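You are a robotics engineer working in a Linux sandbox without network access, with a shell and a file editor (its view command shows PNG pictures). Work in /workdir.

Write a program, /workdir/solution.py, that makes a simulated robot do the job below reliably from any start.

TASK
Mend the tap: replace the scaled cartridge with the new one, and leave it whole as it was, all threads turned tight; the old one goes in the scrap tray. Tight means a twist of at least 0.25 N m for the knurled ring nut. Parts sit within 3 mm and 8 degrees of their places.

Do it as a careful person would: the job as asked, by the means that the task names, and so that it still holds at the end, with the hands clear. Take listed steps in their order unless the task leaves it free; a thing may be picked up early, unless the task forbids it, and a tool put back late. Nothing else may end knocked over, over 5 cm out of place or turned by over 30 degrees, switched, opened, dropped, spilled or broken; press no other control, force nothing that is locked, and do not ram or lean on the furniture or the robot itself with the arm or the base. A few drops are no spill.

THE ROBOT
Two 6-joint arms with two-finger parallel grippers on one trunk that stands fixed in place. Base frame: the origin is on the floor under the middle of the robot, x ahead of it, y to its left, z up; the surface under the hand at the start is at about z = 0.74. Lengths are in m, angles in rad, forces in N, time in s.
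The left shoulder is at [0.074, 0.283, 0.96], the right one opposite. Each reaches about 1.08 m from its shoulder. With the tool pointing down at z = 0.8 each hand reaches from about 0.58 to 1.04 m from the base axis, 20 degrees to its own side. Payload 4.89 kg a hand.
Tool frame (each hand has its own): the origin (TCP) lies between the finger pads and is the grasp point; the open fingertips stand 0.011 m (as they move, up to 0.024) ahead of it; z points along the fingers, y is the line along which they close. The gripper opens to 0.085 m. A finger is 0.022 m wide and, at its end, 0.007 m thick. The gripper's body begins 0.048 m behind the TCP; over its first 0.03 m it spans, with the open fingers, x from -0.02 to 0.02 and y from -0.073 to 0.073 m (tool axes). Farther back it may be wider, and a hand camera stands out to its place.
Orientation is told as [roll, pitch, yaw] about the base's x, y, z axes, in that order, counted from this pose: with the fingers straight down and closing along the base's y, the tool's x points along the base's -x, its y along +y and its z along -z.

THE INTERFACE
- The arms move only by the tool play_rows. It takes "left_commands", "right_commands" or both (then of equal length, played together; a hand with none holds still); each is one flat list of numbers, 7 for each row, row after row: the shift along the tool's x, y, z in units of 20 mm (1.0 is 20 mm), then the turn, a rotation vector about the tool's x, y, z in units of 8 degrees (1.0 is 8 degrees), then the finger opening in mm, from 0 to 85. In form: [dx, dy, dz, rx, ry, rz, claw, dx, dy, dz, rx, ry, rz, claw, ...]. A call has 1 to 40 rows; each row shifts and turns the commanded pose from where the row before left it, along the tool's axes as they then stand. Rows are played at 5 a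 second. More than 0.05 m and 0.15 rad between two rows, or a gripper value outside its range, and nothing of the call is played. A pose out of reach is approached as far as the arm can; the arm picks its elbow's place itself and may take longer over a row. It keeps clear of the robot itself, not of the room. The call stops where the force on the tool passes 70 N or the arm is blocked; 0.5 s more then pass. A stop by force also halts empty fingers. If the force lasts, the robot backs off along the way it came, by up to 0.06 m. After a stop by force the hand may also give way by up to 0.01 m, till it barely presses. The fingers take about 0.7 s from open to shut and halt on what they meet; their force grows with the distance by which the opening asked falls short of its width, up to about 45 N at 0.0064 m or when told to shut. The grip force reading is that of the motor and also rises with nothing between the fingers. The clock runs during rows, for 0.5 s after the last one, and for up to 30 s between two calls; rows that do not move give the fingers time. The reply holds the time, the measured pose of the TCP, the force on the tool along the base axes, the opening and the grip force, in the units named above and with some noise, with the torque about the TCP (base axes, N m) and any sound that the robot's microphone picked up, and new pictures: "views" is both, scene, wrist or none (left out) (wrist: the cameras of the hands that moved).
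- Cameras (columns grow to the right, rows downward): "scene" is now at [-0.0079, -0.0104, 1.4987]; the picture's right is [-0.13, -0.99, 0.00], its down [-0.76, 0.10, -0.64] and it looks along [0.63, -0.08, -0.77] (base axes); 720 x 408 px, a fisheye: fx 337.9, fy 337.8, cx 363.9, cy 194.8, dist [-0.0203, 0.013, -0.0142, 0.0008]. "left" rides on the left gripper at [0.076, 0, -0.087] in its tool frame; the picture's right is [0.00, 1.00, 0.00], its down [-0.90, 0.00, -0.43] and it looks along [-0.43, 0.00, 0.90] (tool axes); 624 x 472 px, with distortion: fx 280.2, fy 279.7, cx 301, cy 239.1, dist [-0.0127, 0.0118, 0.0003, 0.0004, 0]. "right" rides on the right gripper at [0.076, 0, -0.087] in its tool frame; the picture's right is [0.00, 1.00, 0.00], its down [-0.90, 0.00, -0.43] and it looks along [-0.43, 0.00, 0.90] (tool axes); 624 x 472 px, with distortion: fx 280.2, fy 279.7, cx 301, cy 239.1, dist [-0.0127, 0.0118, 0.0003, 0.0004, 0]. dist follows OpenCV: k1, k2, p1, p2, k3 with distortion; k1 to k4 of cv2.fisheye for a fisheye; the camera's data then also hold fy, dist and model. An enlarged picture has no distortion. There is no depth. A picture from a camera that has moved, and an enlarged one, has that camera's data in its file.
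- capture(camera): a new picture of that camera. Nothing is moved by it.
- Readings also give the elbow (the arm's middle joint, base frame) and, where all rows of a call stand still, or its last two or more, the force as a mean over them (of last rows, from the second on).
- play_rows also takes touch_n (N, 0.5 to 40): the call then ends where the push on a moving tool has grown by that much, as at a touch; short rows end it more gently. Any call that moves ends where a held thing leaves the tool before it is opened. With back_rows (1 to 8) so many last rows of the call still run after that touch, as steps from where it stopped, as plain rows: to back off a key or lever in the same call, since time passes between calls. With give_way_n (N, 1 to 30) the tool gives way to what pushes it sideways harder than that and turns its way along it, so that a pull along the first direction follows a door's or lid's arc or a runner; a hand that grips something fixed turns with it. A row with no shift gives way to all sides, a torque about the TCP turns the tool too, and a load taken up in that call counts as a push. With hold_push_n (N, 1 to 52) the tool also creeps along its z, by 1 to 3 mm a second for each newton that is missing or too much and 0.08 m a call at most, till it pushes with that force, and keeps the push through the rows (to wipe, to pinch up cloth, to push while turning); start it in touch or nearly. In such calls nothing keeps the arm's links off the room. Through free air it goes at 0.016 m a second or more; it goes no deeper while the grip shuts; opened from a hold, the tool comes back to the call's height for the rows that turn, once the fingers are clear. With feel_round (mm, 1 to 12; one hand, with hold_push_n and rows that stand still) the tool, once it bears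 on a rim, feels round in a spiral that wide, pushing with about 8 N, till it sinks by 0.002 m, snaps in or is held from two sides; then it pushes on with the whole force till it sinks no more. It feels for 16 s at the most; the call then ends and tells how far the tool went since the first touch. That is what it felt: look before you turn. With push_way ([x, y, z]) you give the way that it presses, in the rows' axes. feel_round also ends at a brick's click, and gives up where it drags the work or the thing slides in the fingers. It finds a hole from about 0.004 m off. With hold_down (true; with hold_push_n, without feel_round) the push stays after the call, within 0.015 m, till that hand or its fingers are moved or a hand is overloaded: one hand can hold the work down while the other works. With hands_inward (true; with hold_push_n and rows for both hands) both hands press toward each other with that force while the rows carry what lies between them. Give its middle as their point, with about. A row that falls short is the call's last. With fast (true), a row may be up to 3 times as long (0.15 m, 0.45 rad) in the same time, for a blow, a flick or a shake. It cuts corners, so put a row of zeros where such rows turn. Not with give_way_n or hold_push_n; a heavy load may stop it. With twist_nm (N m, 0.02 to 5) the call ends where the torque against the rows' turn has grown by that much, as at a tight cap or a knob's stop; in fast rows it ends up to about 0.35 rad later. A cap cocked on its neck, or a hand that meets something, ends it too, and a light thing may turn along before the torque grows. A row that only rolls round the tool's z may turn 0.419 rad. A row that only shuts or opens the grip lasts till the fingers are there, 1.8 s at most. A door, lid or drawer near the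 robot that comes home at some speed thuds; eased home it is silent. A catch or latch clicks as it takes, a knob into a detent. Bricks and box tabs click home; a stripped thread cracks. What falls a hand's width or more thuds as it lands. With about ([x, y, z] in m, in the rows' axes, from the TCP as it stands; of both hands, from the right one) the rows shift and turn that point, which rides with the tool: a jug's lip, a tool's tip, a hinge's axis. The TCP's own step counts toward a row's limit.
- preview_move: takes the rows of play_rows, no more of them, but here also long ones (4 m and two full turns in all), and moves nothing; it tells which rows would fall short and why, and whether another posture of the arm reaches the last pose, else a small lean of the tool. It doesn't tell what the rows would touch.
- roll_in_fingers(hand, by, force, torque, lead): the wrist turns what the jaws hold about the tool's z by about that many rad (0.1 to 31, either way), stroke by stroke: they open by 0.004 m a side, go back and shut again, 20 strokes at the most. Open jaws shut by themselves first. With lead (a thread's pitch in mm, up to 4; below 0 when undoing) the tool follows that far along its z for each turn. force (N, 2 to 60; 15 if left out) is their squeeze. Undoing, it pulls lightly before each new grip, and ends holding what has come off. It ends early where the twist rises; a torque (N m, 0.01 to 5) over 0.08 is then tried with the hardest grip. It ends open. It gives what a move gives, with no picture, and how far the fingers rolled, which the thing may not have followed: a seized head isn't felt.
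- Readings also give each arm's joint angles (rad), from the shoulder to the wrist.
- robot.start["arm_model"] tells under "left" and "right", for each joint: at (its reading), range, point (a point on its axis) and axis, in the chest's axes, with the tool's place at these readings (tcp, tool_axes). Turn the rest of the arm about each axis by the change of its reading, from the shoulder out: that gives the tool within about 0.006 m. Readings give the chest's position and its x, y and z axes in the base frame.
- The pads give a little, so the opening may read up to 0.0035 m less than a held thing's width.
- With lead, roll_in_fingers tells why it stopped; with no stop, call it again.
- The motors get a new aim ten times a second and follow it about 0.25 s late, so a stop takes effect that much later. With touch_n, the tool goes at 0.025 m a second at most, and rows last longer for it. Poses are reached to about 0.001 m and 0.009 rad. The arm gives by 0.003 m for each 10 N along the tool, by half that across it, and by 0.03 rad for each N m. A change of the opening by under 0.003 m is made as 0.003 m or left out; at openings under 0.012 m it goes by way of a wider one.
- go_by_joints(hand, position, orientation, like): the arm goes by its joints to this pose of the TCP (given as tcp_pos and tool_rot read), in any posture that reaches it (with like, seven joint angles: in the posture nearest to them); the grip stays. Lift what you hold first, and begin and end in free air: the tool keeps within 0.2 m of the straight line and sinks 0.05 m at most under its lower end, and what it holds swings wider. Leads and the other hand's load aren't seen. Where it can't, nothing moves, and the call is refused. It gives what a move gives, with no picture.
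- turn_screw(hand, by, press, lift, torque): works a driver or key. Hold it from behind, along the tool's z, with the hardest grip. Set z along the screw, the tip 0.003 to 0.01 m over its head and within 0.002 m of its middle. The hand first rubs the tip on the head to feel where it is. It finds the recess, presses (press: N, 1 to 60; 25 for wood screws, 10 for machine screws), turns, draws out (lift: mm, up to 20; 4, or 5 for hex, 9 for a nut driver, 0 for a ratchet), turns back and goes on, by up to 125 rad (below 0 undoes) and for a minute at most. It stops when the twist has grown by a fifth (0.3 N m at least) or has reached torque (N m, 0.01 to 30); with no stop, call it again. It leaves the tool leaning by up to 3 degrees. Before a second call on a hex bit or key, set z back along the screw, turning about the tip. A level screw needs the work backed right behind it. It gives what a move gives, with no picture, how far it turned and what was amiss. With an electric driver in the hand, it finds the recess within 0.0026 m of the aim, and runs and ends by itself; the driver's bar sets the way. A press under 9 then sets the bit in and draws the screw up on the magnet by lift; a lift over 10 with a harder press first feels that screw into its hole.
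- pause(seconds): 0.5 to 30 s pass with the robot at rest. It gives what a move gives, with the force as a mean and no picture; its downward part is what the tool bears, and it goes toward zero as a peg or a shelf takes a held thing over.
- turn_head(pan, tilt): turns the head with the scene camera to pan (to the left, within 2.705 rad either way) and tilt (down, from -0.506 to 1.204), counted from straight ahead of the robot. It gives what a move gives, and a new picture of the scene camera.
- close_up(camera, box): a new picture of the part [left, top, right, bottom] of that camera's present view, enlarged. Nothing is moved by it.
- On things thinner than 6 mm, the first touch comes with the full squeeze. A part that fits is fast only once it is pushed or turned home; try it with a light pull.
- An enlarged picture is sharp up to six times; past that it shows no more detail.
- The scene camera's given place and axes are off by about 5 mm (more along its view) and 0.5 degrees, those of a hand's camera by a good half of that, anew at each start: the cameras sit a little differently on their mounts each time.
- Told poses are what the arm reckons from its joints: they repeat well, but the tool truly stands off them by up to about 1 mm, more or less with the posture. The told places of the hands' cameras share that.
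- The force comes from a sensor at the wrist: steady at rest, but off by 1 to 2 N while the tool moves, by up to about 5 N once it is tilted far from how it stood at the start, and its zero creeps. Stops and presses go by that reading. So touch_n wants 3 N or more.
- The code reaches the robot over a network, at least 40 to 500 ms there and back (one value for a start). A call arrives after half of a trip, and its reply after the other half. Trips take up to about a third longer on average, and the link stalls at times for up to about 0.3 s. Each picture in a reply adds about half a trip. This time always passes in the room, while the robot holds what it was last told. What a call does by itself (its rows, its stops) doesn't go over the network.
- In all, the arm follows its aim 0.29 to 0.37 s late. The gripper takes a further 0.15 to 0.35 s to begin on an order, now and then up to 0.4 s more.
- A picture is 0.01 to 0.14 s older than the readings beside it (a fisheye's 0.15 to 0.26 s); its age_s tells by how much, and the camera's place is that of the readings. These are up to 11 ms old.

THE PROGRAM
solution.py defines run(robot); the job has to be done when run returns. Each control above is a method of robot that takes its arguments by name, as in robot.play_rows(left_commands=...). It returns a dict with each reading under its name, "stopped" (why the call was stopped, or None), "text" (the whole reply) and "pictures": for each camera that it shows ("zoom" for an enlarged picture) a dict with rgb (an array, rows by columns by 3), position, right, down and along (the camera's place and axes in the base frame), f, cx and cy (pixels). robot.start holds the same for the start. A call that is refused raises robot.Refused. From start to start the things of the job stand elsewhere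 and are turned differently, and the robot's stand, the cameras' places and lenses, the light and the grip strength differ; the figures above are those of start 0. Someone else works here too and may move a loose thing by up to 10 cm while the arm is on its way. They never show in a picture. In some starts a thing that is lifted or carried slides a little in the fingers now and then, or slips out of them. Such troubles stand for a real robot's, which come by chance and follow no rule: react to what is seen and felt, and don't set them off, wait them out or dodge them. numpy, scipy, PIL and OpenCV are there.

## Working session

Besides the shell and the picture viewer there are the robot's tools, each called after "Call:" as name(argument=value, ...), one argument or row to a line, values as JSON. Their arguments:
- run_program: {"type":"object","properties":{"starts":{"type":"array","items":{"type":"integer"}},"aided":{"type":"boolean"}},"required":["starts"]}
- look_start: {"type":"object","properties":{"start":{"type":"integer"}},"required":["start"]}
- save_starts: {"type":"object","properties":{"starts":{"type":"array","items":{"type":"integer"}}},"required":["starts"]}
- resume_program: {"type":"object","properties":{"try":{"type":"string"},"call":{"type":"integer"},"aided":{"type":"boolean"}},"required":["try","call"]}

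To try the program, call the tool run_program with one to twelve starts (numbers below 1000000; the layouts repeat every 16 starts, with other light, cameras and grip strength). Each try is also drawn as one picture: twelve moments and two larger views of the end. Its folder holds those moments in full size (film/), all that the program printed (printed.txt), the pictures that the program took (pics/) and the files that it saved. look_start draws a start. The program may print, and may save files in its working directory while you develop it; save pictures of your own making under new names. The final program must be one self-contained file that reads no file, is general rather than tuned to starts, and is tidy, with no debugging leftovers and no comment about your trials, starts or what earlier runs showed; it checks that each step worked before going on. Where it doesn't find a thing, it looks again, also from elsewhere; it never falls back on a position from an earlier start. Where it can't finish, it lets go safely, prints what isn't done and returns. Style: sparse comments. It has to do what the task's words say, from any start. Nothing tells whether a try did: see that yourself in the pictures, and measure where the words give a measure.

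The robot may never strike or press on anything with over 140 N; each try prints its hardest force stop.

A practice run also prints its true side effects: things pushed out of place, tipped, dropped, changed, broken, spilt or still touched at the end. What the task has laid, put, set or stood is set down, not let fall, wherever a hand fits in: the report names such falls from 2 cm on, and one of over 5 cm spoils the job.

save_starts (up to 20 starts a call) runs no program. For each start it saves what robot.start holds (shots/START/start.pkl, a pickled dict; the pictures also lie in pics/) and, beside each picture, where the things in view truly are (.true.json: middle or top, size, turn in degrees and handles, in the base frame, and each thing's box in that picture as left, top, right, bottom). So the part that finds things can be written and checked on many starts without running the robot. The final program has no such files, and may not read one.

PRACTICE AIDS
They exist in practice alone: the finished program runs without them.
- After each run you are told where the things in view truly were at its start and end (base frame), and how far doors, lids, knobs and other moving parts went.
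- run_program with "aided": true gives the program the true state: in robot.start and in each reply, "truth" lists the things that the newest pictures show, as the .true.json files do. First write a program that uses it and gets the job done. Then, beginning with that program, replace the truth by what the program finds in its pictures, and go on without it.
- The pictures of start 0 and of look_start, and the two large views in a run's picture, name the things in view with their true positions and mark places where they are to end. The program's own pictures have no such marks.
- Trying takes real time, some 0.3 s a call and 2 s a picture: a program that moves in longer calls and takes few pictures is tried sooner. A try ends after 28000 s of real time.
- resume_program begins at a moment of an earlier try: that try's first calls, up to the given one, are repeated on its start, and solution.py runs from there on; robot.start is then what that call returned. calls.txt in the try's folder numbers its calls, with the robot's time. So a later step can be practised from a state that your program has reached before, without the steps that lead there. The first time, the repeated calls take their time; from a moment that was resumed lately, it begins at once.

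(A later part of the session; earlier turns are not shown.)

Call:
run_program(
  starts=[1,3,5,7],
  aided=true,
)

```text
start 1: the program ran to its end; ended at 372 s after 214 calls; force stops 0; side effects: tap dome is still touched; picture: runs/014_start1/film.png
truly, at the start (base frame, m): mixer tap middle [0.858, 0.012, 0.802], turned 94.0 degrees; new cartridge middle [0.833, 0.237, 0.776], turned 80.0 degrees; chrome dome middle [0.835, 0.01, 0.871], turned 94.0 degrees; tap lever middle [0.866, 0.013, 0.906], turned 94.0 degrees; tap scrap top [0.781, -0.265, 0.744], turned 113.0 degrees; leaflet middle [0.501, 0.142, 0.873], turned 90.0 degrees; small teal t-shirt middle [0.547, -0.221, 0.777], its own corners (two of the hem, then the upper outer ends) [[0.477, -0.222, 0.742], [0.531, -0.223, 0.741], [0.574, -0.316, 0.741], [0.487, -0.14, 0.745]], the middle of its top edge [0.638, -0.228, 0.741], 20% lying open; white spares dish middle [0.832, 0.237, 0.746], turned 80.0 degrees
truly, at the end (base frame, m): mixer tap middle [0.857, 0.012, 0.802], turned 94.0 degrees; new cartridge middle [0.835, 0.01, 0.879], turned 101.0 degrees; knurled ring nut middle [0.834, 0.01, 0.875], turned -139.0 degrees; chrome dome middle [0.836, 0.011, 0.905], turned 94.0 degrees; tap lever middle [0.912, 0.362, 0.756], turned 94.0 degrees; scaled cartridge middle [0.736, -0.14, 0.772], turned 93.0 degrees; tap scrap top [0.781, -0.265, 0.744], turned 113.0 degrees; white spares dish middle [0.832, 0.237, 0.746], turned 80.0 degrees; small teal t-shirt middle [0.547, -0.221, 0.777], its own corners (two of the hem, then the upper outer ends) [[0.477, -0.222, 0.742], [0.531, -0.223, 0.741], [0.574, -0.316, 0.741], [0.487, -0.14, 0.745]], the middle of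 its top edge [0.638, -0.228, 0.741], 20% lying open; scrap tray middle [0.781, -0.265, 0.754], turned 113.0 degrees; leaflet middle [0.501, 0.142, 0.873], turned 90.0 degrees
03  0.01] o=0.0483 gf=51.3 q7=-0.14 stop=None 
      T lifted knurled ring nut [0.84, 0.45, 0.928] 94.0 0 [0.916, 0.941]
   INHAND lifted knurled ring nut [ 0.7  0.2 23.6] yaw 0 tilt 0 o 0.0483 51.3
      T over tap knurled ring nut [0.834, 0.01, 0.927] -139.0 0 [0.914, 0.939]
   INHAND over tap knurled ring nut [-0.   0.6 25.8] yaw -360 tilt 0 o 0.0483 51.9
[266.9] touch p=[0.8343 0.0104 0.8893] d=[0.2 0.  0. ] rpy=[0.    0.    2.285] F=[-0.3 -0.2  0.1] M=[ 0.   -0.09  0.01] o=0.0483 gf=51.7 q7=2.618 stop=stopped in row 20 (left hand): the force on the tool changed by as much as was asked; the  
TOUCH knurled ring nut 4.3
[271.6] screwed p=[0.8342 0.0105 0.8891] d=[0.1 0.1 5.5] rpy=[-0.002  0.005 -2.941] F=[-3.6  1.8  8.5] M=[ 0.05 -0.12  0.08] o=0.0483 gf=52.0 q7=-2.608 stop=None 
[282.8] screwed p=[0.8342 0.0106 0.884 ] d=[ 0.1  0.2 -3.4] rpy=[ 0.004  0.006 -2.955] F=[-1.   2.8  4.5] M=[-0.01 -0.13  0.04] o=0.0483 gf=51.6 q7=-2.621 stop=None 
[294.1] screwed p=[0.8341 0.0107 0.8829] d=[0.  0.3 0.6] rpy=[ 0.005  0.003 -2.957] F=[-0.8  0.1  3.1] M=[ 0.05 -0.1   0.04] o=0.0483 gf=51.5 q7=-2.625 stop=None 
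[305.2] screwed p=[0.8341 0.0107 0.8817] d=[0.  0.3 1.9] rpy=[ 0.001  0.002 -2.955] F=[-0.2  0.2  4.1] M=[ 0.03 -0.13  0.04] o=0.0483 gf=50.7 q7=-2.623 stop=None 
[316.5] screwed p=[0.8346 0.0106 0.8799] d=[ 0.5  0.2 -0.1] rpy=[ 0.     0.    -2.953] F=[-0.2  0.   2.8] M=[ 0.07 -0.1   0.04] o=0.0483 gf=51.2 q7=-2.62 stop=None 
[327.2] screwed p=[0.8343 0.0108 0.8787] d=[0.2 0.4 1.7] rpy=[ 0.003  0.007 -2.953] F=[2.3 0.6 2.8] M=[ 0.04 -0.02  0.03] o=0.0483 gf=51.1 q7=-2.621 stop=None 
      T fitted knurled ring nut [0.834, 0.01, 0.875] -139.0 1 [0.862, 0.888]
[356.6] chrome dome p=[0.7792 0.3599 0.7654] d=[ 0.2 -0.1  0.1] rpy=[0.    0.002 0.072] F=[-0.5 -0.5  0.3] M=[ 0.07 -0.07  0.02] o=0.0551 gf=51.1 q7=-0.033 stop=None 
      T lifted chrome dome [0.779, 0.36, 0.933] 94.0 0 [0.914, 0.951]
   INHAND lifted chrome dome [-0.6  0.2 25.3] yaw 0 tilt 0 o 0.0551 51.6
      T over tap chrome dome [0.835, 0.01, 0.933] 94.0 0 [0.914, 0.952]
   INHAND over tap chrome dome [-0.4  0.  26. ] yaw 0 tilt 0 o 0.0551 51.7
[367.2] touch p=[0.8352 0.0109 0.9121] d=[1.1 0.5 0. ] rpy=[-0.002  0.002  0.072] F=[-0.4 -0.2 -0.1] M=[ 0.02 -0.03  0.03] o=0.0551 gf=51.0 q7=0.403 stop=stopped in row 12 (left hand): the force on the tool changed by as much as was asked; the  
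TOUCH chrome dome 34.8
LOST chrome dome
      T lost chrome dome [0.836, 0.011, 0.905] 94.0 0 [0.887, 0.924]

start 3: the program ran to its end; ended at 51 s after 34 calls; force stops 0; side effects: tap body is still touched; picture: runs/014_start3/film.png
truly, at the start (base frame, m): mixer tap middle [0.7, 0.125, 0.802], turned 69.0 degrees; new cartridge middle [0.657, 0.359, 0.776], turned 70.0 degrees; chrome dome middle [0.679, 0.133, 0.871], turned 69.0 degrees; tap lever middle [0.708, 0.122, 0.906], turned 69.0 degrees; tap scrap top [0.692, -0.179, 0.744], turned 75.0 degrees; scrap tray middle [0.692, -0.179, 0.754], turned 75.0 degrees; leaflet middle [0.406, 0.329, 0.873], turned 87.0 degrees; white spares dish middle [0.656, 0.36, 0.746], turned 70.0 degrees; small teal t-shirt middle [0.397, -0.071, 0.777], its own corners (two of the hem, then the upper outer ends) [[0.327, -0.072, 0.742], [0.382, -0.073, 0.741], [0.424, -0.165, 0.741], [0.337, 0.01, 0.745]], the middle of its top edge [0.488, -0.078, 0.741], 20% lying open
truly, at the end (base frame, m): mixer tap middle [0.7, 0.125, 0.802], turned 69.0 degrees; new cartridge middle [0.657, 0.359, 0.776], turned 70.0 degrees; knurled ring nut middle [0.679, 0.133, 0.867], turned 69.0 degrees; chrome dome middle [0.679, 0.133, 0.871], turned 69.0 degrees; tap lever middle [0.97, 0.218, 0.753], turned -37.0 degrees; scaled cartridge middle [0.68, 0.133, 0.872], turned 69.0 degrees; scrap tray middle [0.692, -0.179, 0.754], turned 75.0 degrees; white spares dish middle [0.656, 0.36, 0.746], turned 70.0 degrees; small teal t-shirt middle [0.397, -0.071, 0.777], its own corners (two of the hem, then the upper outer ends) [[0.327, -0.072, 0.742], [0.382, -0.073, 0.741], [0.424, -0.165, 0.741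], [0.337, 0.01, 0.745]], the middle of its top edge [0.488, -0.078, 0.741], 20% lying open; leaflet middle [0.406, 0.329, 0.873], turned 87.0 degrees
      T  mixer tap [0.7, 0.125, 0.802] 69.0 0 [0.74, 0.865]
      T  new cartridge [0.657, 0.359, 0.776] 70.0 0 [0.744, 0.808]
      T  chrome dome [0.679, 0.133, 0.871] 69.0 0 [0.852, 0.889]
      T  tap lever [0.708, 0.122, 0.906] 69.0 0 [0.89, 0.922]
      T  scrap tray [0.692, -0.179, 0.754] 75.0 0 [0.74, 0.768]
      T  leaflet [0.406, 0.329, 0.873] 87.0 0 [0.74, 1.005]
      T  white spares dish [0.656, 0.36, 0.746] 70.0 0 [0.74, 0.752]
[17.3]  p=[0.6615 0.0718 0.8055] d=[-0.5  0.2  0.8] rpy=[-0.005 -0.611  1.312] F=[-0.3  0.  -0.5] M=[ 0.02 -0.04 -0.02] o=0.0 gf=44.8 q7=-0.852 stop=None 
[19.3] base p=[0.6619 0.0717 0.7956] d=[-0.1  0.1  0. ] rpy=[-0.003 -0.611  1.312] F=[0.4 0.3 0.7] M=[-0.04  0.    0.03] o=0.0 gf=45.1 q7=-0.852 stop=stopped in row 5 (right hand): the force on the tool changed by as much as was asked; the  
[20.9] hold p=[0.6617 0.0715 0.7955] d=[-0.3 -0.1  7.9] rpy=[-0.007 -0.618  1.314] F=[-3.3 -1.1 16.2] M=[0.04 0.09 0.  ] o=0.0 gf=49.2 q7=-0.852 stop=None 
[29.5] tap lever p=[0.6788 0.1332 0.9136] d=[ 0.3 -0.   0.4] rpy=[ 0.006  0.002 -0.365] F=[ 1.7 -0.7  2.4] M=[0.16 0.   0.02] o=0.0475 gf=58.2 q7=-0.126 stop=None 
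HEARD 42.0 pop
[42.0] pulled p=[0.6799 0.1331 0.925 ] d=[ 1.4 -0.1  1.8] rpy=[ 0.004 -0.004 -0.365] F=[-1.2  0.7  2.6] M=[0.02 0.12 0.  ] o=0.0475 gf=58.0 q7=-0.127 stop=None {'heard': 'pop'}
PULL tap lever 25.1 grip 58.0
      T lifted knurled ring nut [0.679, 0.133, 0.867] 69.0 0 [0.855, 0.88]
      T lifted tap lever [0.866, 0.173, 0.798] -131.0 88 [0.753, 0.844]
      T lifted scaled cartridge [0.68, 0.133, 0.872] 69.0 0 [0.84, 0.904]
   INHAND lifted tap lever [-190.    92.7  187.9] yaw -200 tilt 88 o 0.0421 1.8
STOP stopped in row 1 (left hand): the held thing left the tool; the commanded pose is now the measured one
[45.8] carry p=[0.6801 0.1311 0.9397] d=[0. 0. 0.] rpy=[ 0.004  0.    -0.365] F=[-0.8 -0.6  0. ] M=[ 0.08 -0.1   0.01] o=0.0 gf=47.5 q7=-0.124 stop=stopped in row 1 (left hand): the held thing left the tool; the commanded pose is now the  
LOST tap lever
      T lost tap lever [0.97, 0.218, 0.753] -37.0 177 [0.733, 0.772]

start 5: the program crashed; ended at 154 s after 91 calls; force stops 0; side effects: tap nut is still touched; picture: runs/014_start5/film.png
truly, at the start (base frame, m): mixer tap middle [0.876, 0.11, 0.802], turned 33.0 degrees; new cartridge middle [0.783, 0.358, 0.776], turned 112.0 degrees; chrome dome middle [0.863, 0.129, 0.871], turned 33.0 degrees; tap lever middle [0.88, 0.102, 0.906], turned 33.0 degrees; tap scrap top [0.701, -0.171, 0.744], turned 121.0 degrees; leaflet middle [0.467, 0.282, 0.873], turned 87.0 degrees; small teal t-shirt middle [0.497, -0.071, 0.777], its own corners (two of the hem, then the upper outer ends) [[0.427, -0.072, 0.742], [0.482, -0.073, 0.741], [0.524, -0.165, 0.741], [0.437, 0.01, 0.745]], the middle of its top edge [0.588, -0.078, 0.741], 20% lying open
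truly, at the end (base frame, m): mixer tap middle [0.875, 0.111, 0.802], turned 32.0 degrees; new cartridge middle [0.783, 0.358, 0.776], turned 112.0 degrees; knurled ring nut middle [0.863, 0.129, 0.928], turned -57.0 degrees; chrome dome middle [0.89, 0.44, 0.759], turned 32.0 degrees; tap lever middle [0.798, 0.212, 0.756], turned 101.0 degrees; scaled cartridge middle [0.863, 0.129, 0.872], turned 32.0 degrees; tap scrap top [0.701, -0.171, 0.744], turned 121.0 degrees; white spares dish middle [0.782, 0.358, 0.746], turned 112.0 degrees; scrap tray middle [0.701, -0.171, 0.754], turned 121.0 degrees; small teal t-shirt middle [0.497, -0.071, 0.777], its own corners (two of the hem, then the upper outer ends) [[0.427, -0.072, 0.742], [0.482, -0.073, 0.741], [0.524, -0.165, 0.741], [0.437, 0.01, 0.745]], the middle of its top edge [0.588, -0.078, 0.741], 20% lying open; leaflet middle [0.467, 0.282, 0.873], turned 87.0 degrees
0.06  0.23 -0.02] o=0.0483 gf=43.2 q7=-2.375 stop=None 
[100.7] break p=[0.8636 0.1291 0.8795] d=[ 0.1 -0.2  0.5] rpy=[-0.002  0.002 -2.55 ] F=[ 5.7 -1.4 -0.4] M=[ 0.24 -0.23 -0.01] o=0.0483 gf=43.1 q7=-2.36 stop=None 
[101.8] break p=[0.8636 0.129  0.8795] d=[ 0.1 -0.3  0.5] rpy=[-0.002  0.004 -2.531] F=[ 6.1 -1.1  0. ] M=[ 0.23 -0.1   0.05] o=0.0483 gf=42.8 q7=-2.34 stop=None 
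[102.9] break p=[0.8636 0.1291 0.8795] d=[ 0.1 -0.2  0.5] rpy=[-0.002  0.003 -2.506] F=[ 6.9 -2.4 -0.8] M=[ 0.55 -0.12 -0.01] o=0.0483 gf=42.4 q7=-2.314 stop=None 
[103.9] break p=[0.8636 0.1291 0.8796] d=[ 0.1 -0.2  0.6] rpy=[-0.002  0.001 -2.489] F=[ 5.7 -1.  -0.4] M=[-0.03 -0.28 -0.01] o=0.0483 gf=42.5 q7=-2.297 stop=None 
[107.6] turned p=[0.863  0.1292 0.8814] d=[-0.5 -0.1 -2.3] rpy=[0.    0.    2.754] F=[-2.4 -1.1 -6.6] M=[-0.2  -0.27 -0.02] o=0.0483 gf=42.7 q7=2.944 stop=None 
[116.3] nut p=[0.8631 0.13   0.8805] d=[-0.4  0.7 -0.2] rpy=[ 0.    -0.003 -2.483] F=[-1.4 -0.3  2. ] M=[0.06 0.03 0.03] o=0.0483 gf=42.4 q7=-2.295 stop=None 
[120.0] turned p=[0.8632 0.1295 0.8821] d=[-0.3  0.2 -3.2] rpy=[ 0.    -0.002  2.752] F=[ 0.3  0.1 -7.2] M=[ 0.05  0.12 -0.04] o=0.0483 gf=42.7 q7=2.943 stop=None 
[128.4] nut p=[0.8632 0.1298 0.8823] d=[-0.3  0.5 -0. ] rpy=[-0.004 -0.002 -2.487] F=[ 0.9 -0.8 -0.2] M=[0.12 0.12 0.02] o=0.0483 gf=42.7 q7=-2.297 stop=None 
[132.1] turned p=[0.863  0.1293 0.884 ] d=[-0.5  0.  -3. ] rpy=[-0.003  0.     2.754] F=[-0.4 -0.3 -6. ] M=[ 0.07  0.07 -0.05] o=0.0483 gf=42.1 q7=2.944 stop=None 
[140.6] nut p=[0.8627 0.1297 0.8832] d=[-0.8  0.4 -0.8] rpy=[-0.002  0.002 -2.482] F=[-0.1 -0.6 -0.1] M=[ 0.08 -0.01  0.03] o=0.0483 gf=42.5 q7=-2.292 stop=None 
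[144.2] turned p=[0.8629 0.1295 0.8873] d=[-0.6  0.2 -1.4] rpy=[ 0.003 -0.004  2.756] F=[ 1.2 -0.9 -0.2] M=[0.11 0.21 0.  ] o=0.0483 gf=42.5 q7=2.944 stop=None 
      T lifted knurled ring nut [0.863, 0.13, 0.929] 158.0 0 [0.916, 0.941]
   INHAND lifted knurled ring nut [ 0.1 -0.6 23.3] yaw -90 tilt 0 o 0.0483 42.4
Traceback (most recent call last):
  File "solution.py", line 174, in run
    park[n] = spot(); put(L, park[n], T+0.0245, n)
              ~~~~^^
  File "solution.py", line 137, in spot
    spots.append(best[1])
                 ~~~~^^^
TypeError: 'NoneType' object is not subscriptable

start 7: the program ran to its end; ended at 363 s after 205 calls; force stops 0; side effects: none; picture: runs/014_start7/film.png
truly, at the start (base frame, m): mixer tap middle [0.839, 0.009, 0.802], turned 80.0 degrees; new cartridge middle [0.803, 0.233, 0.776], turned 61.0 degrees; chrome dome middle [0.816, 0.013, 0.871], turned 80.0 degrees; tap lever middle [0.847, 0.007, 0.906], turned 80.0 degrees; tap scrap top [0.754, -0.22, 0.744], turned 80.0 degrees; leaflet middle [0.547, 0.311, 0.873], turned 91.0 degrees; small teal t-shirt middle [0.547, -0.121, 0.777], its own corners (two of the hem, then the upper outer ends) [[0.477, -0.122, 0.742], [0.531, -0.123, 0.741], [0.574, -0.216, 0.741], [0.487, -0.04, 0.745]], the middle of its top edge [0.638, -0.128, 0.741], 20% lying open; scrap tray middle [0.754, -0.22, 0.754], turned 80.0 degrees; white spares dish middle [0.802, 0.234, 0.746], turned 61.0 degrees
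truly, at the end (base frame, m): mixer tap middle [0.838, 0.009, 0.802], turned 81.0 degrees; new cartridge middle [0.816, 0.012, 0.872], turned 80.0 degrees; knurled ring nut middle [0.815, 0.013, 0.867], turned 161.0 degrees; chrome dome middle [0.848, 0.476, 0.759], turned 80.0 degrees; tap lever middle [0.921, 0.324, 0.756], turned 80.0 degrees; scaled cartridge middle [0.727, -0.089, 0.758], turned -10.0 degrees; tap scrap top [0.754, -0.22, 0.744], turned 80.0 degrees; white spares dish middle [0.802, 0.234, 0.746], turned 61.0 degrees; leaflet middle [0.547, 0.311, 0.873], turned 91.0 degrees; small teal t-shirt middle [0.547, -0.121, 0.777], its own corners (two of the hem, then the upper outer ends) [[0.477, -0.122, 0.742], [0.531, -0.123, 0.741], [0.574, -0.216, 0.741], [0.487, -0.04, 0.745]], the middle of its top edge [0.638, -0.128, 0.741], 20% lying open; scrap tray middle [0.754, -0.22, 0.754], turned 80.0 degrees
.166 stop=stopped in row 16 (left hand): the force on the tool changed by as much as was asked; the  
TOUCH new cartridge 9.5
[253.9] pushed p=[0.8142 0.0124 0.8909] d=[ 0.6  0.5 16.4] rpy=[-0.005 -0.009 -0.174] F=[-1.5  3.5 27.2] M=[-0.29  0.15 -0.01] o=0.0347 gf=45.5 q7=0.162 stop=None 
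PUSH new cartridge 27.2 -0.1 None
      T fitted new cartridge [0.817, 0.012, 0.872] 80.0 1 [0.84, 0.904]
[275.9] knurled ring nut p=[0.891  0.4696 0.764 ] d=[ 0.  -0.4 -0.5] rpy=[-0.002 -0.002 -0.157] F=[0.  0.6 0.8] M=[-0.1  0.   0. ] o=0.0483 gf=44.9 q7=-0.379 stop=None 
      T lifted knurled ring nut [0.891, 0.47, 0.929] 50.0 0 [0.917, 0.942]
   INHAND lifted knurled ring nut [ 0.2  0.2 23.9] yaw -31 tilt 0 o 0.0483 45.2
      T over tap knurled ring nut [0.816, 0.013, 0.928] -170.0 0 [0.915, 0.941]
   INHAND over tap knurled ring nut [ 0.  -0.1 24.6] yaw -391 tilt 0 o 0.0483 45.3
[295.6] touch p=[0.8156 0.0124 0.8857] d=[ 0.3 -0.2  0. ] rpy=[-0.002  0.     2.281] F=[-1.  -0.1 -1.6] M=[-0.08 -0.01  0.01] o=0.0483 gf=45.6 q7=2.62 stop=stopped in row 20 (left hand): the force on the tool changed by as much as was asked; the  
TOUCH knurled ring nut 0.7
[300.5] screwed p=[0.8157 0.0126 0.8833] d=[0.4 0.  3.3] rpy=[-0.002  0.    -2.958] F=[0.5 0.1 3.2] M=[-0.11  0.01  0.03] o=0.0483 gf=45.4 q7=-2.62 stop=None 
[311.6] screwed p=[0.8154 0.0126 0.8806] d=[ 0.1  0.  -0. ] rpy=[ 0.     0.    -2.955] F=[ 0.5 -3.   0.7] M=[-0.04 -0.09  0.04] o=0.0483 gf=45.4 q7=-2.616 stop=None 
[322.9] screwed p=[0.815  0.0126 0.8796] d=[-0.3  0.   0.6] rpy=[ 0.    -0.004 -2.955] F=[-4.2 -1.8  1.8] M=[0.17 0.21 0.03] o=0.0483 gf=45.0 q7=-2.618 stop=None 
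STOP stopped in row 11 (left hand): the torque grew by the amount asked; the commanded pose is now the measured one
[334.2] screwed p=[0.8149 0.0126 0.8777] d=[0. 0. 0.] rpy=[-0.002  0.    -1.303] F=[-2.2  1.4  0.6] M=[ 0.21 -0.48 -0.74] o=0.0493 gf=42.8 q7=-0.965 stop=stopped in row 11 (left hand): the torque grew by the amount asked; the commanded pose is  
      T fitted knurled ring nut [0.815, 0.013, 0.867] 161.0 0 [0.855, 0.88]
      T at grip chrome dome [0.848, 0.476, 0.759] 80.0 0 [0.74, 0.777]
[355.4] chrome dome p=[0.8187 0.3995 0.7656] d=[-0.3 -0.5  0.3] rpy=[ 0.002 -0.003 -0.152] F=[-1.1  0.4  0.5] M=[-0.06 -0.14  0.  ] o=0.0 gf=37.1 q7=-0.302 stop=None 
[357.6] carry p=[0.8184 0.3996 0.9402] d=[-0.6 -0.4  0.2] rpy=[ 0.002 -0.003 -0.15 ] F=[-0.4  0.8 -0.1] M=[-0.11 -0.04 -0.01] o=0.0 gf=36.5 q7=-0.302 stop=None 
LOST chrome dome
```

```bash
cd /workdir; for P in $(ls -d runs/*/ | tail -4); do echo $P; grep -E "PULL|PUSH|TOUCH|INHAND|LOST|DONE|STOP|Error|hold|base|T (arrive|before|at grip|lost) " $P/printed.txt | sed "s/ stop=None//; s/  */ /g" | cut -c1-170; done
```

```text
runs/014_start1/
 T arrive scrap tray [0.781, -0.265, 0.754] 113.0 0 [0.74, 0.768]
[14.9] base p=[ 0.8186 -0.0517 0.7963] d=[ 0. -0.5 0. ] rpy=[ 0. -0.613 1.311] F=[ 0.8 -0.8 -0.3] M=[ 0.24 -0.01 0.12] o=0.0 gf=41.7 q7=-1.1 stop=stopped in row 5 (right 
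[16.4] hold p=[ 0.8184 -0.0518 0.7963] d=[-0.2 -0.6 8. ] rpy=[-0.002 -0.618 1.313] F=[-2.4 -1.6 14.5] M=[0.25 0.11 0.1 ] o=0.0 gf=41.6 q7=-1.1 
PULL tap lever 17.1 grip 52.1
 INHAND lifted tap lever [-1.2 0.2 24.4] yaw 0 tilt 0 o 0.0475 51.3
 INHAND at table tap lever [-0.7 0.1 24.8] yaw 0 tilt 0 o 0.0475 51.1
 T before knurled ring nut [0.835, 0.01, 0.867] 94.0 0 [0.855, 0.88]
 T before tap lever [0.912, 0.362, 0.756] 94.0 0 [0.74, 0.772]
PULL chrome dome 9.2 grip 50.9
 INHAND lifted chrome dome [-0.2 -0.2 24.2] yaw 0 tilt 0 o 0.0551 51.2
 INHAND at table chrome dome [ 0.6 -0.1 24.4] yaw 0 tilt 0 o 0.0551 51.2
 T before chrome dome [0.779, 0.36, 0.759] 94.0 0 [0.74, 0.777]
 INHAND lifted knurled ring nut [ 0.1 0.2 22.8] yaw -360 tilt 0 o 0.0483 50.9
 INHAND at table knurled ring nut [-0.5 0.2 26.7] yaw 0 tilt 0 o 0.0483 51.4
PULL scaled cartridge 9.3 grip 51.0
 INHAND lifted scaled cartridge [ 1.5 -0.2 51.6] yaw 0 tilt 0 o 0.035 51.3
 INHAND carried scaled cartridge [ 1.7 0.6 51.2] yaw 0 tilt 0 o 0.035 50.9
 T before knurled ring nut [0.841, 0.45, 0.752] 94.0 0 [0.74, 0.765]
 INHAND lifted new cartridge [ 0. -0.2 52. ] yaw 7 tilt 0 o 0.035 51.2
 INHAND over tap new cartridge [-0. -0.2 52.7] yaw 7 tilt 0 o 0.035 51.7
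TOUCH new cartridge 10.1
PUSH new cartridge 27.9 8.4 None
 INHAND lifted knurled ring nut [ 0.7 0.2 23.6] yaw 0 tilt 0 o 0.0483 51.3
 INHAND over tap knurled ring nut [-0. 0.6 25.8] yaw -360 tilt 0 o 0.0483 51.9
TOUCH knurled ring nut 4.3
 INHAND lifted chrome dome [-0.6 0.2 25.3] yaw 0 tilt 0 o 0.0551 51.6
 INHAND over tap chrome dome [-0.4 0. 26. ] yaw 0 tilt 0 o 0.0551 51.7
TOUCH chrome dome 34.8
LOST chrome dome
 T lost chrome dome [0.836, 0.011, 0.905] 94.0 0 [0.887, 0.924]
runs/014_start3/
[19.3] base p=[0.6619 0.0717 0.7956] d=[-0.1 0.1 0. ] rpy=[-0.003 -0.611 1.312] F=[0.4 0.3 0.7] M=[-0.04 0. 0.03] o=0.0 gf=45.1 q7=-0.852 stop=stopped in row 5 (right han
[20.9] hold p=[0.6617 0.0715 0.7955] d=[-0.3 -0.1 7.9] rpy=[-0.007 -0.618 1.314] F=[-3.3 -1.1 16.2] M=[0.04 0.09 0. ] o=0.0 gf=49.2 q7=-0.852 
PULL tap lever 25.1 grip 58.0
 INHAND lifted tap lever [-190. 92.7 187.9] yaw -200 tilt 88 o 0.0421 1.8
STOP stopped in row 1 (left hand): the held thing left the tool; the commanded pose is now the measured one
LOST tap lever
 T lost tap lever [0.97, 0.218, 0.753] -37.0 177 [0.733, 0.772]
runs/014_start5/
 T arrive white spares dish [0.782, 0.358, 0.746] 112.0 0 [0.74, 0.752]
 T arrive scrap tray [0.701, -0.171, 0.754] 121.0 0 [0.74, 0.768]
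[18.1] base p=[0.8246 0.0784 0.7957] d=[-0.5 0. 0. ] rpy=[ 0. -0.612 0.928] F=[ 1.5 -0.3 1.2] M=[0.01 0.16 0.06] o=0.0 gf=32.1 q7=-0.496 stop=stopped in row 6 (right hand
[19.6] hold p=[0.8244 0.0783 0.7957] d=[-0.7 -0.1 8. ] rpy=[-0.003 -0.62 0.93 ] F=[-1.7 -1.3 13.8] M=[0.03 0.2 0.04] o=0.0 gf=32.7 q7=-0.496 
PULL tap lever 17.4 grip 42.1
 INHAND lifted tap lever [-0. -0.4 22.9] yaw 0 tilt 0 o 0.0477 42.4
 INHAND at table tap lever [-0.3 -0.1 23. ] yaw 0 tilt 0 o 0.0477 42.8
 T before tap lever [0.798, 0.212, 0.756] 101.0 0 [0.74, 0.772]
PULL chrome dome 14.1 grip 42.5
 INHAND lifted chrome dome [-0.2 -0.4 25.3] yaw 0 tilt 0 o 0.055 42.4
 INHAND at table chrome dome [-0.4 0.2 25.5] yaw -1 tilt 0 o 0.055 42.5
 T before chrome dome [0.89, 0.44, 0.759] 32.0 0 [0.74, 0.777]
 INHAND lifted knurled ring nut [ 0.1 -0.6 23.3] yaw -90 tilt 0 o 0.0483 42.4
TypeError: 'NoneType' object is not subscriptable
runs/014_start7/
[20.4] base p=[ 0.7998 -0.0486 0.7962] d=[-0. -0. 0.] rpy=[-0.003 -0.612 1.311] F=[-1.7 0.2 0.1] M=[ 0.15 -0.29 -0.14] o=0.0 gf=37.3 q7=-1.087 stop=stopped in row 5 (righ
[22.0] hold p=[ 0.7997 -0.0487 0.7961] d=[-0.1 -0.1 7.9] rpy=[-0.007 -0.62 1.313] F=[-5.9 -0.5 14.9] M=[ 0.17 -0.17 -0.16] o=0.0 gf=35.6 q7=-1.087 
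PULL tap lever 12.7 grip 45.6
 INHAND lifted tap lever [ 0.6 0.1 23.4] yaw 0 tilt 0 o 0.0477 46.4
 INHAND at table tap lever [ 0.5 -0.1 22.7] yaw 0 tilt 0 o 0.0477 45.4
 T before knurled ring nut [0.816, 0.013, 0.867] 80.0 0 [0.855, 0.88]
 T before tap lever [0.921, 0.324, 0.756] 80.0 0 [0.74, 0.772]
PULL chrome dome 12.4 grip 45.6
 INHAND lifted chrome dome [ 1.1 0.5 25.8] yaw 0 tilt 0 o 0.0552 45.6
 INHAND at table chrome dome [ 1.2 0.3 25.5] yaw 0 tilt 0 o 0.0552 45.6
 T before chrome dome [0.819, 0.4, 0.759] 80.0 0 [0.74, 0.777]
 INHAND lifted knurled ring nut [-1.4 0.4 30.6] yaw -390 tilt 0 o 0.0483 45.2
 INHAND at table knurled ring nut [-0.4 0.1 33. ] yaw -30 tilt 1 o 0.0483 45.4
PULL scaled cartridge 10.2 grip 46.1
 INHAND lifted scaled cartridge [ 1.1 0.3 50.7] yaw 1 tilt 0 o 0.0347 46.1
 INHAND carried scaled cartridge [ 0.9 0.3 50.7] yaw 1 tilt 0 o 0.0347 45.6
 INHAND lifted new cartridge [-0.6 -0.1 50.6] yaw 0 tilt 0 o 0.0347 45.6
 INHAND over tap new cartridge [-1.6 1.2 52.3] yaw 0 tilt 1 o 0.0347 45.7
TOUCH new cartridge 9.5
PUSH new cartridge 27.2 -0.1 None
 INHAND lifted knurled ring nut [ 0.2 0.2 23.9] yaw -31 tilt 0 o 0.0483 45.2
 INHAND over tap knurled ring nut [ 0. -0.1 24.6] yaw -391 tilt 0 o 0.0483 45.3
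TOUCH knurled ring nut 0.7
STOP stopped in row 11 (left hand): the torque grew by the amount asked; the commanded pose is now the measured one
 T at grip chrome dome [0.848, 0.476, 0.759] 80.0 0 [0.74, 0.777]
LOST chrome dome
```

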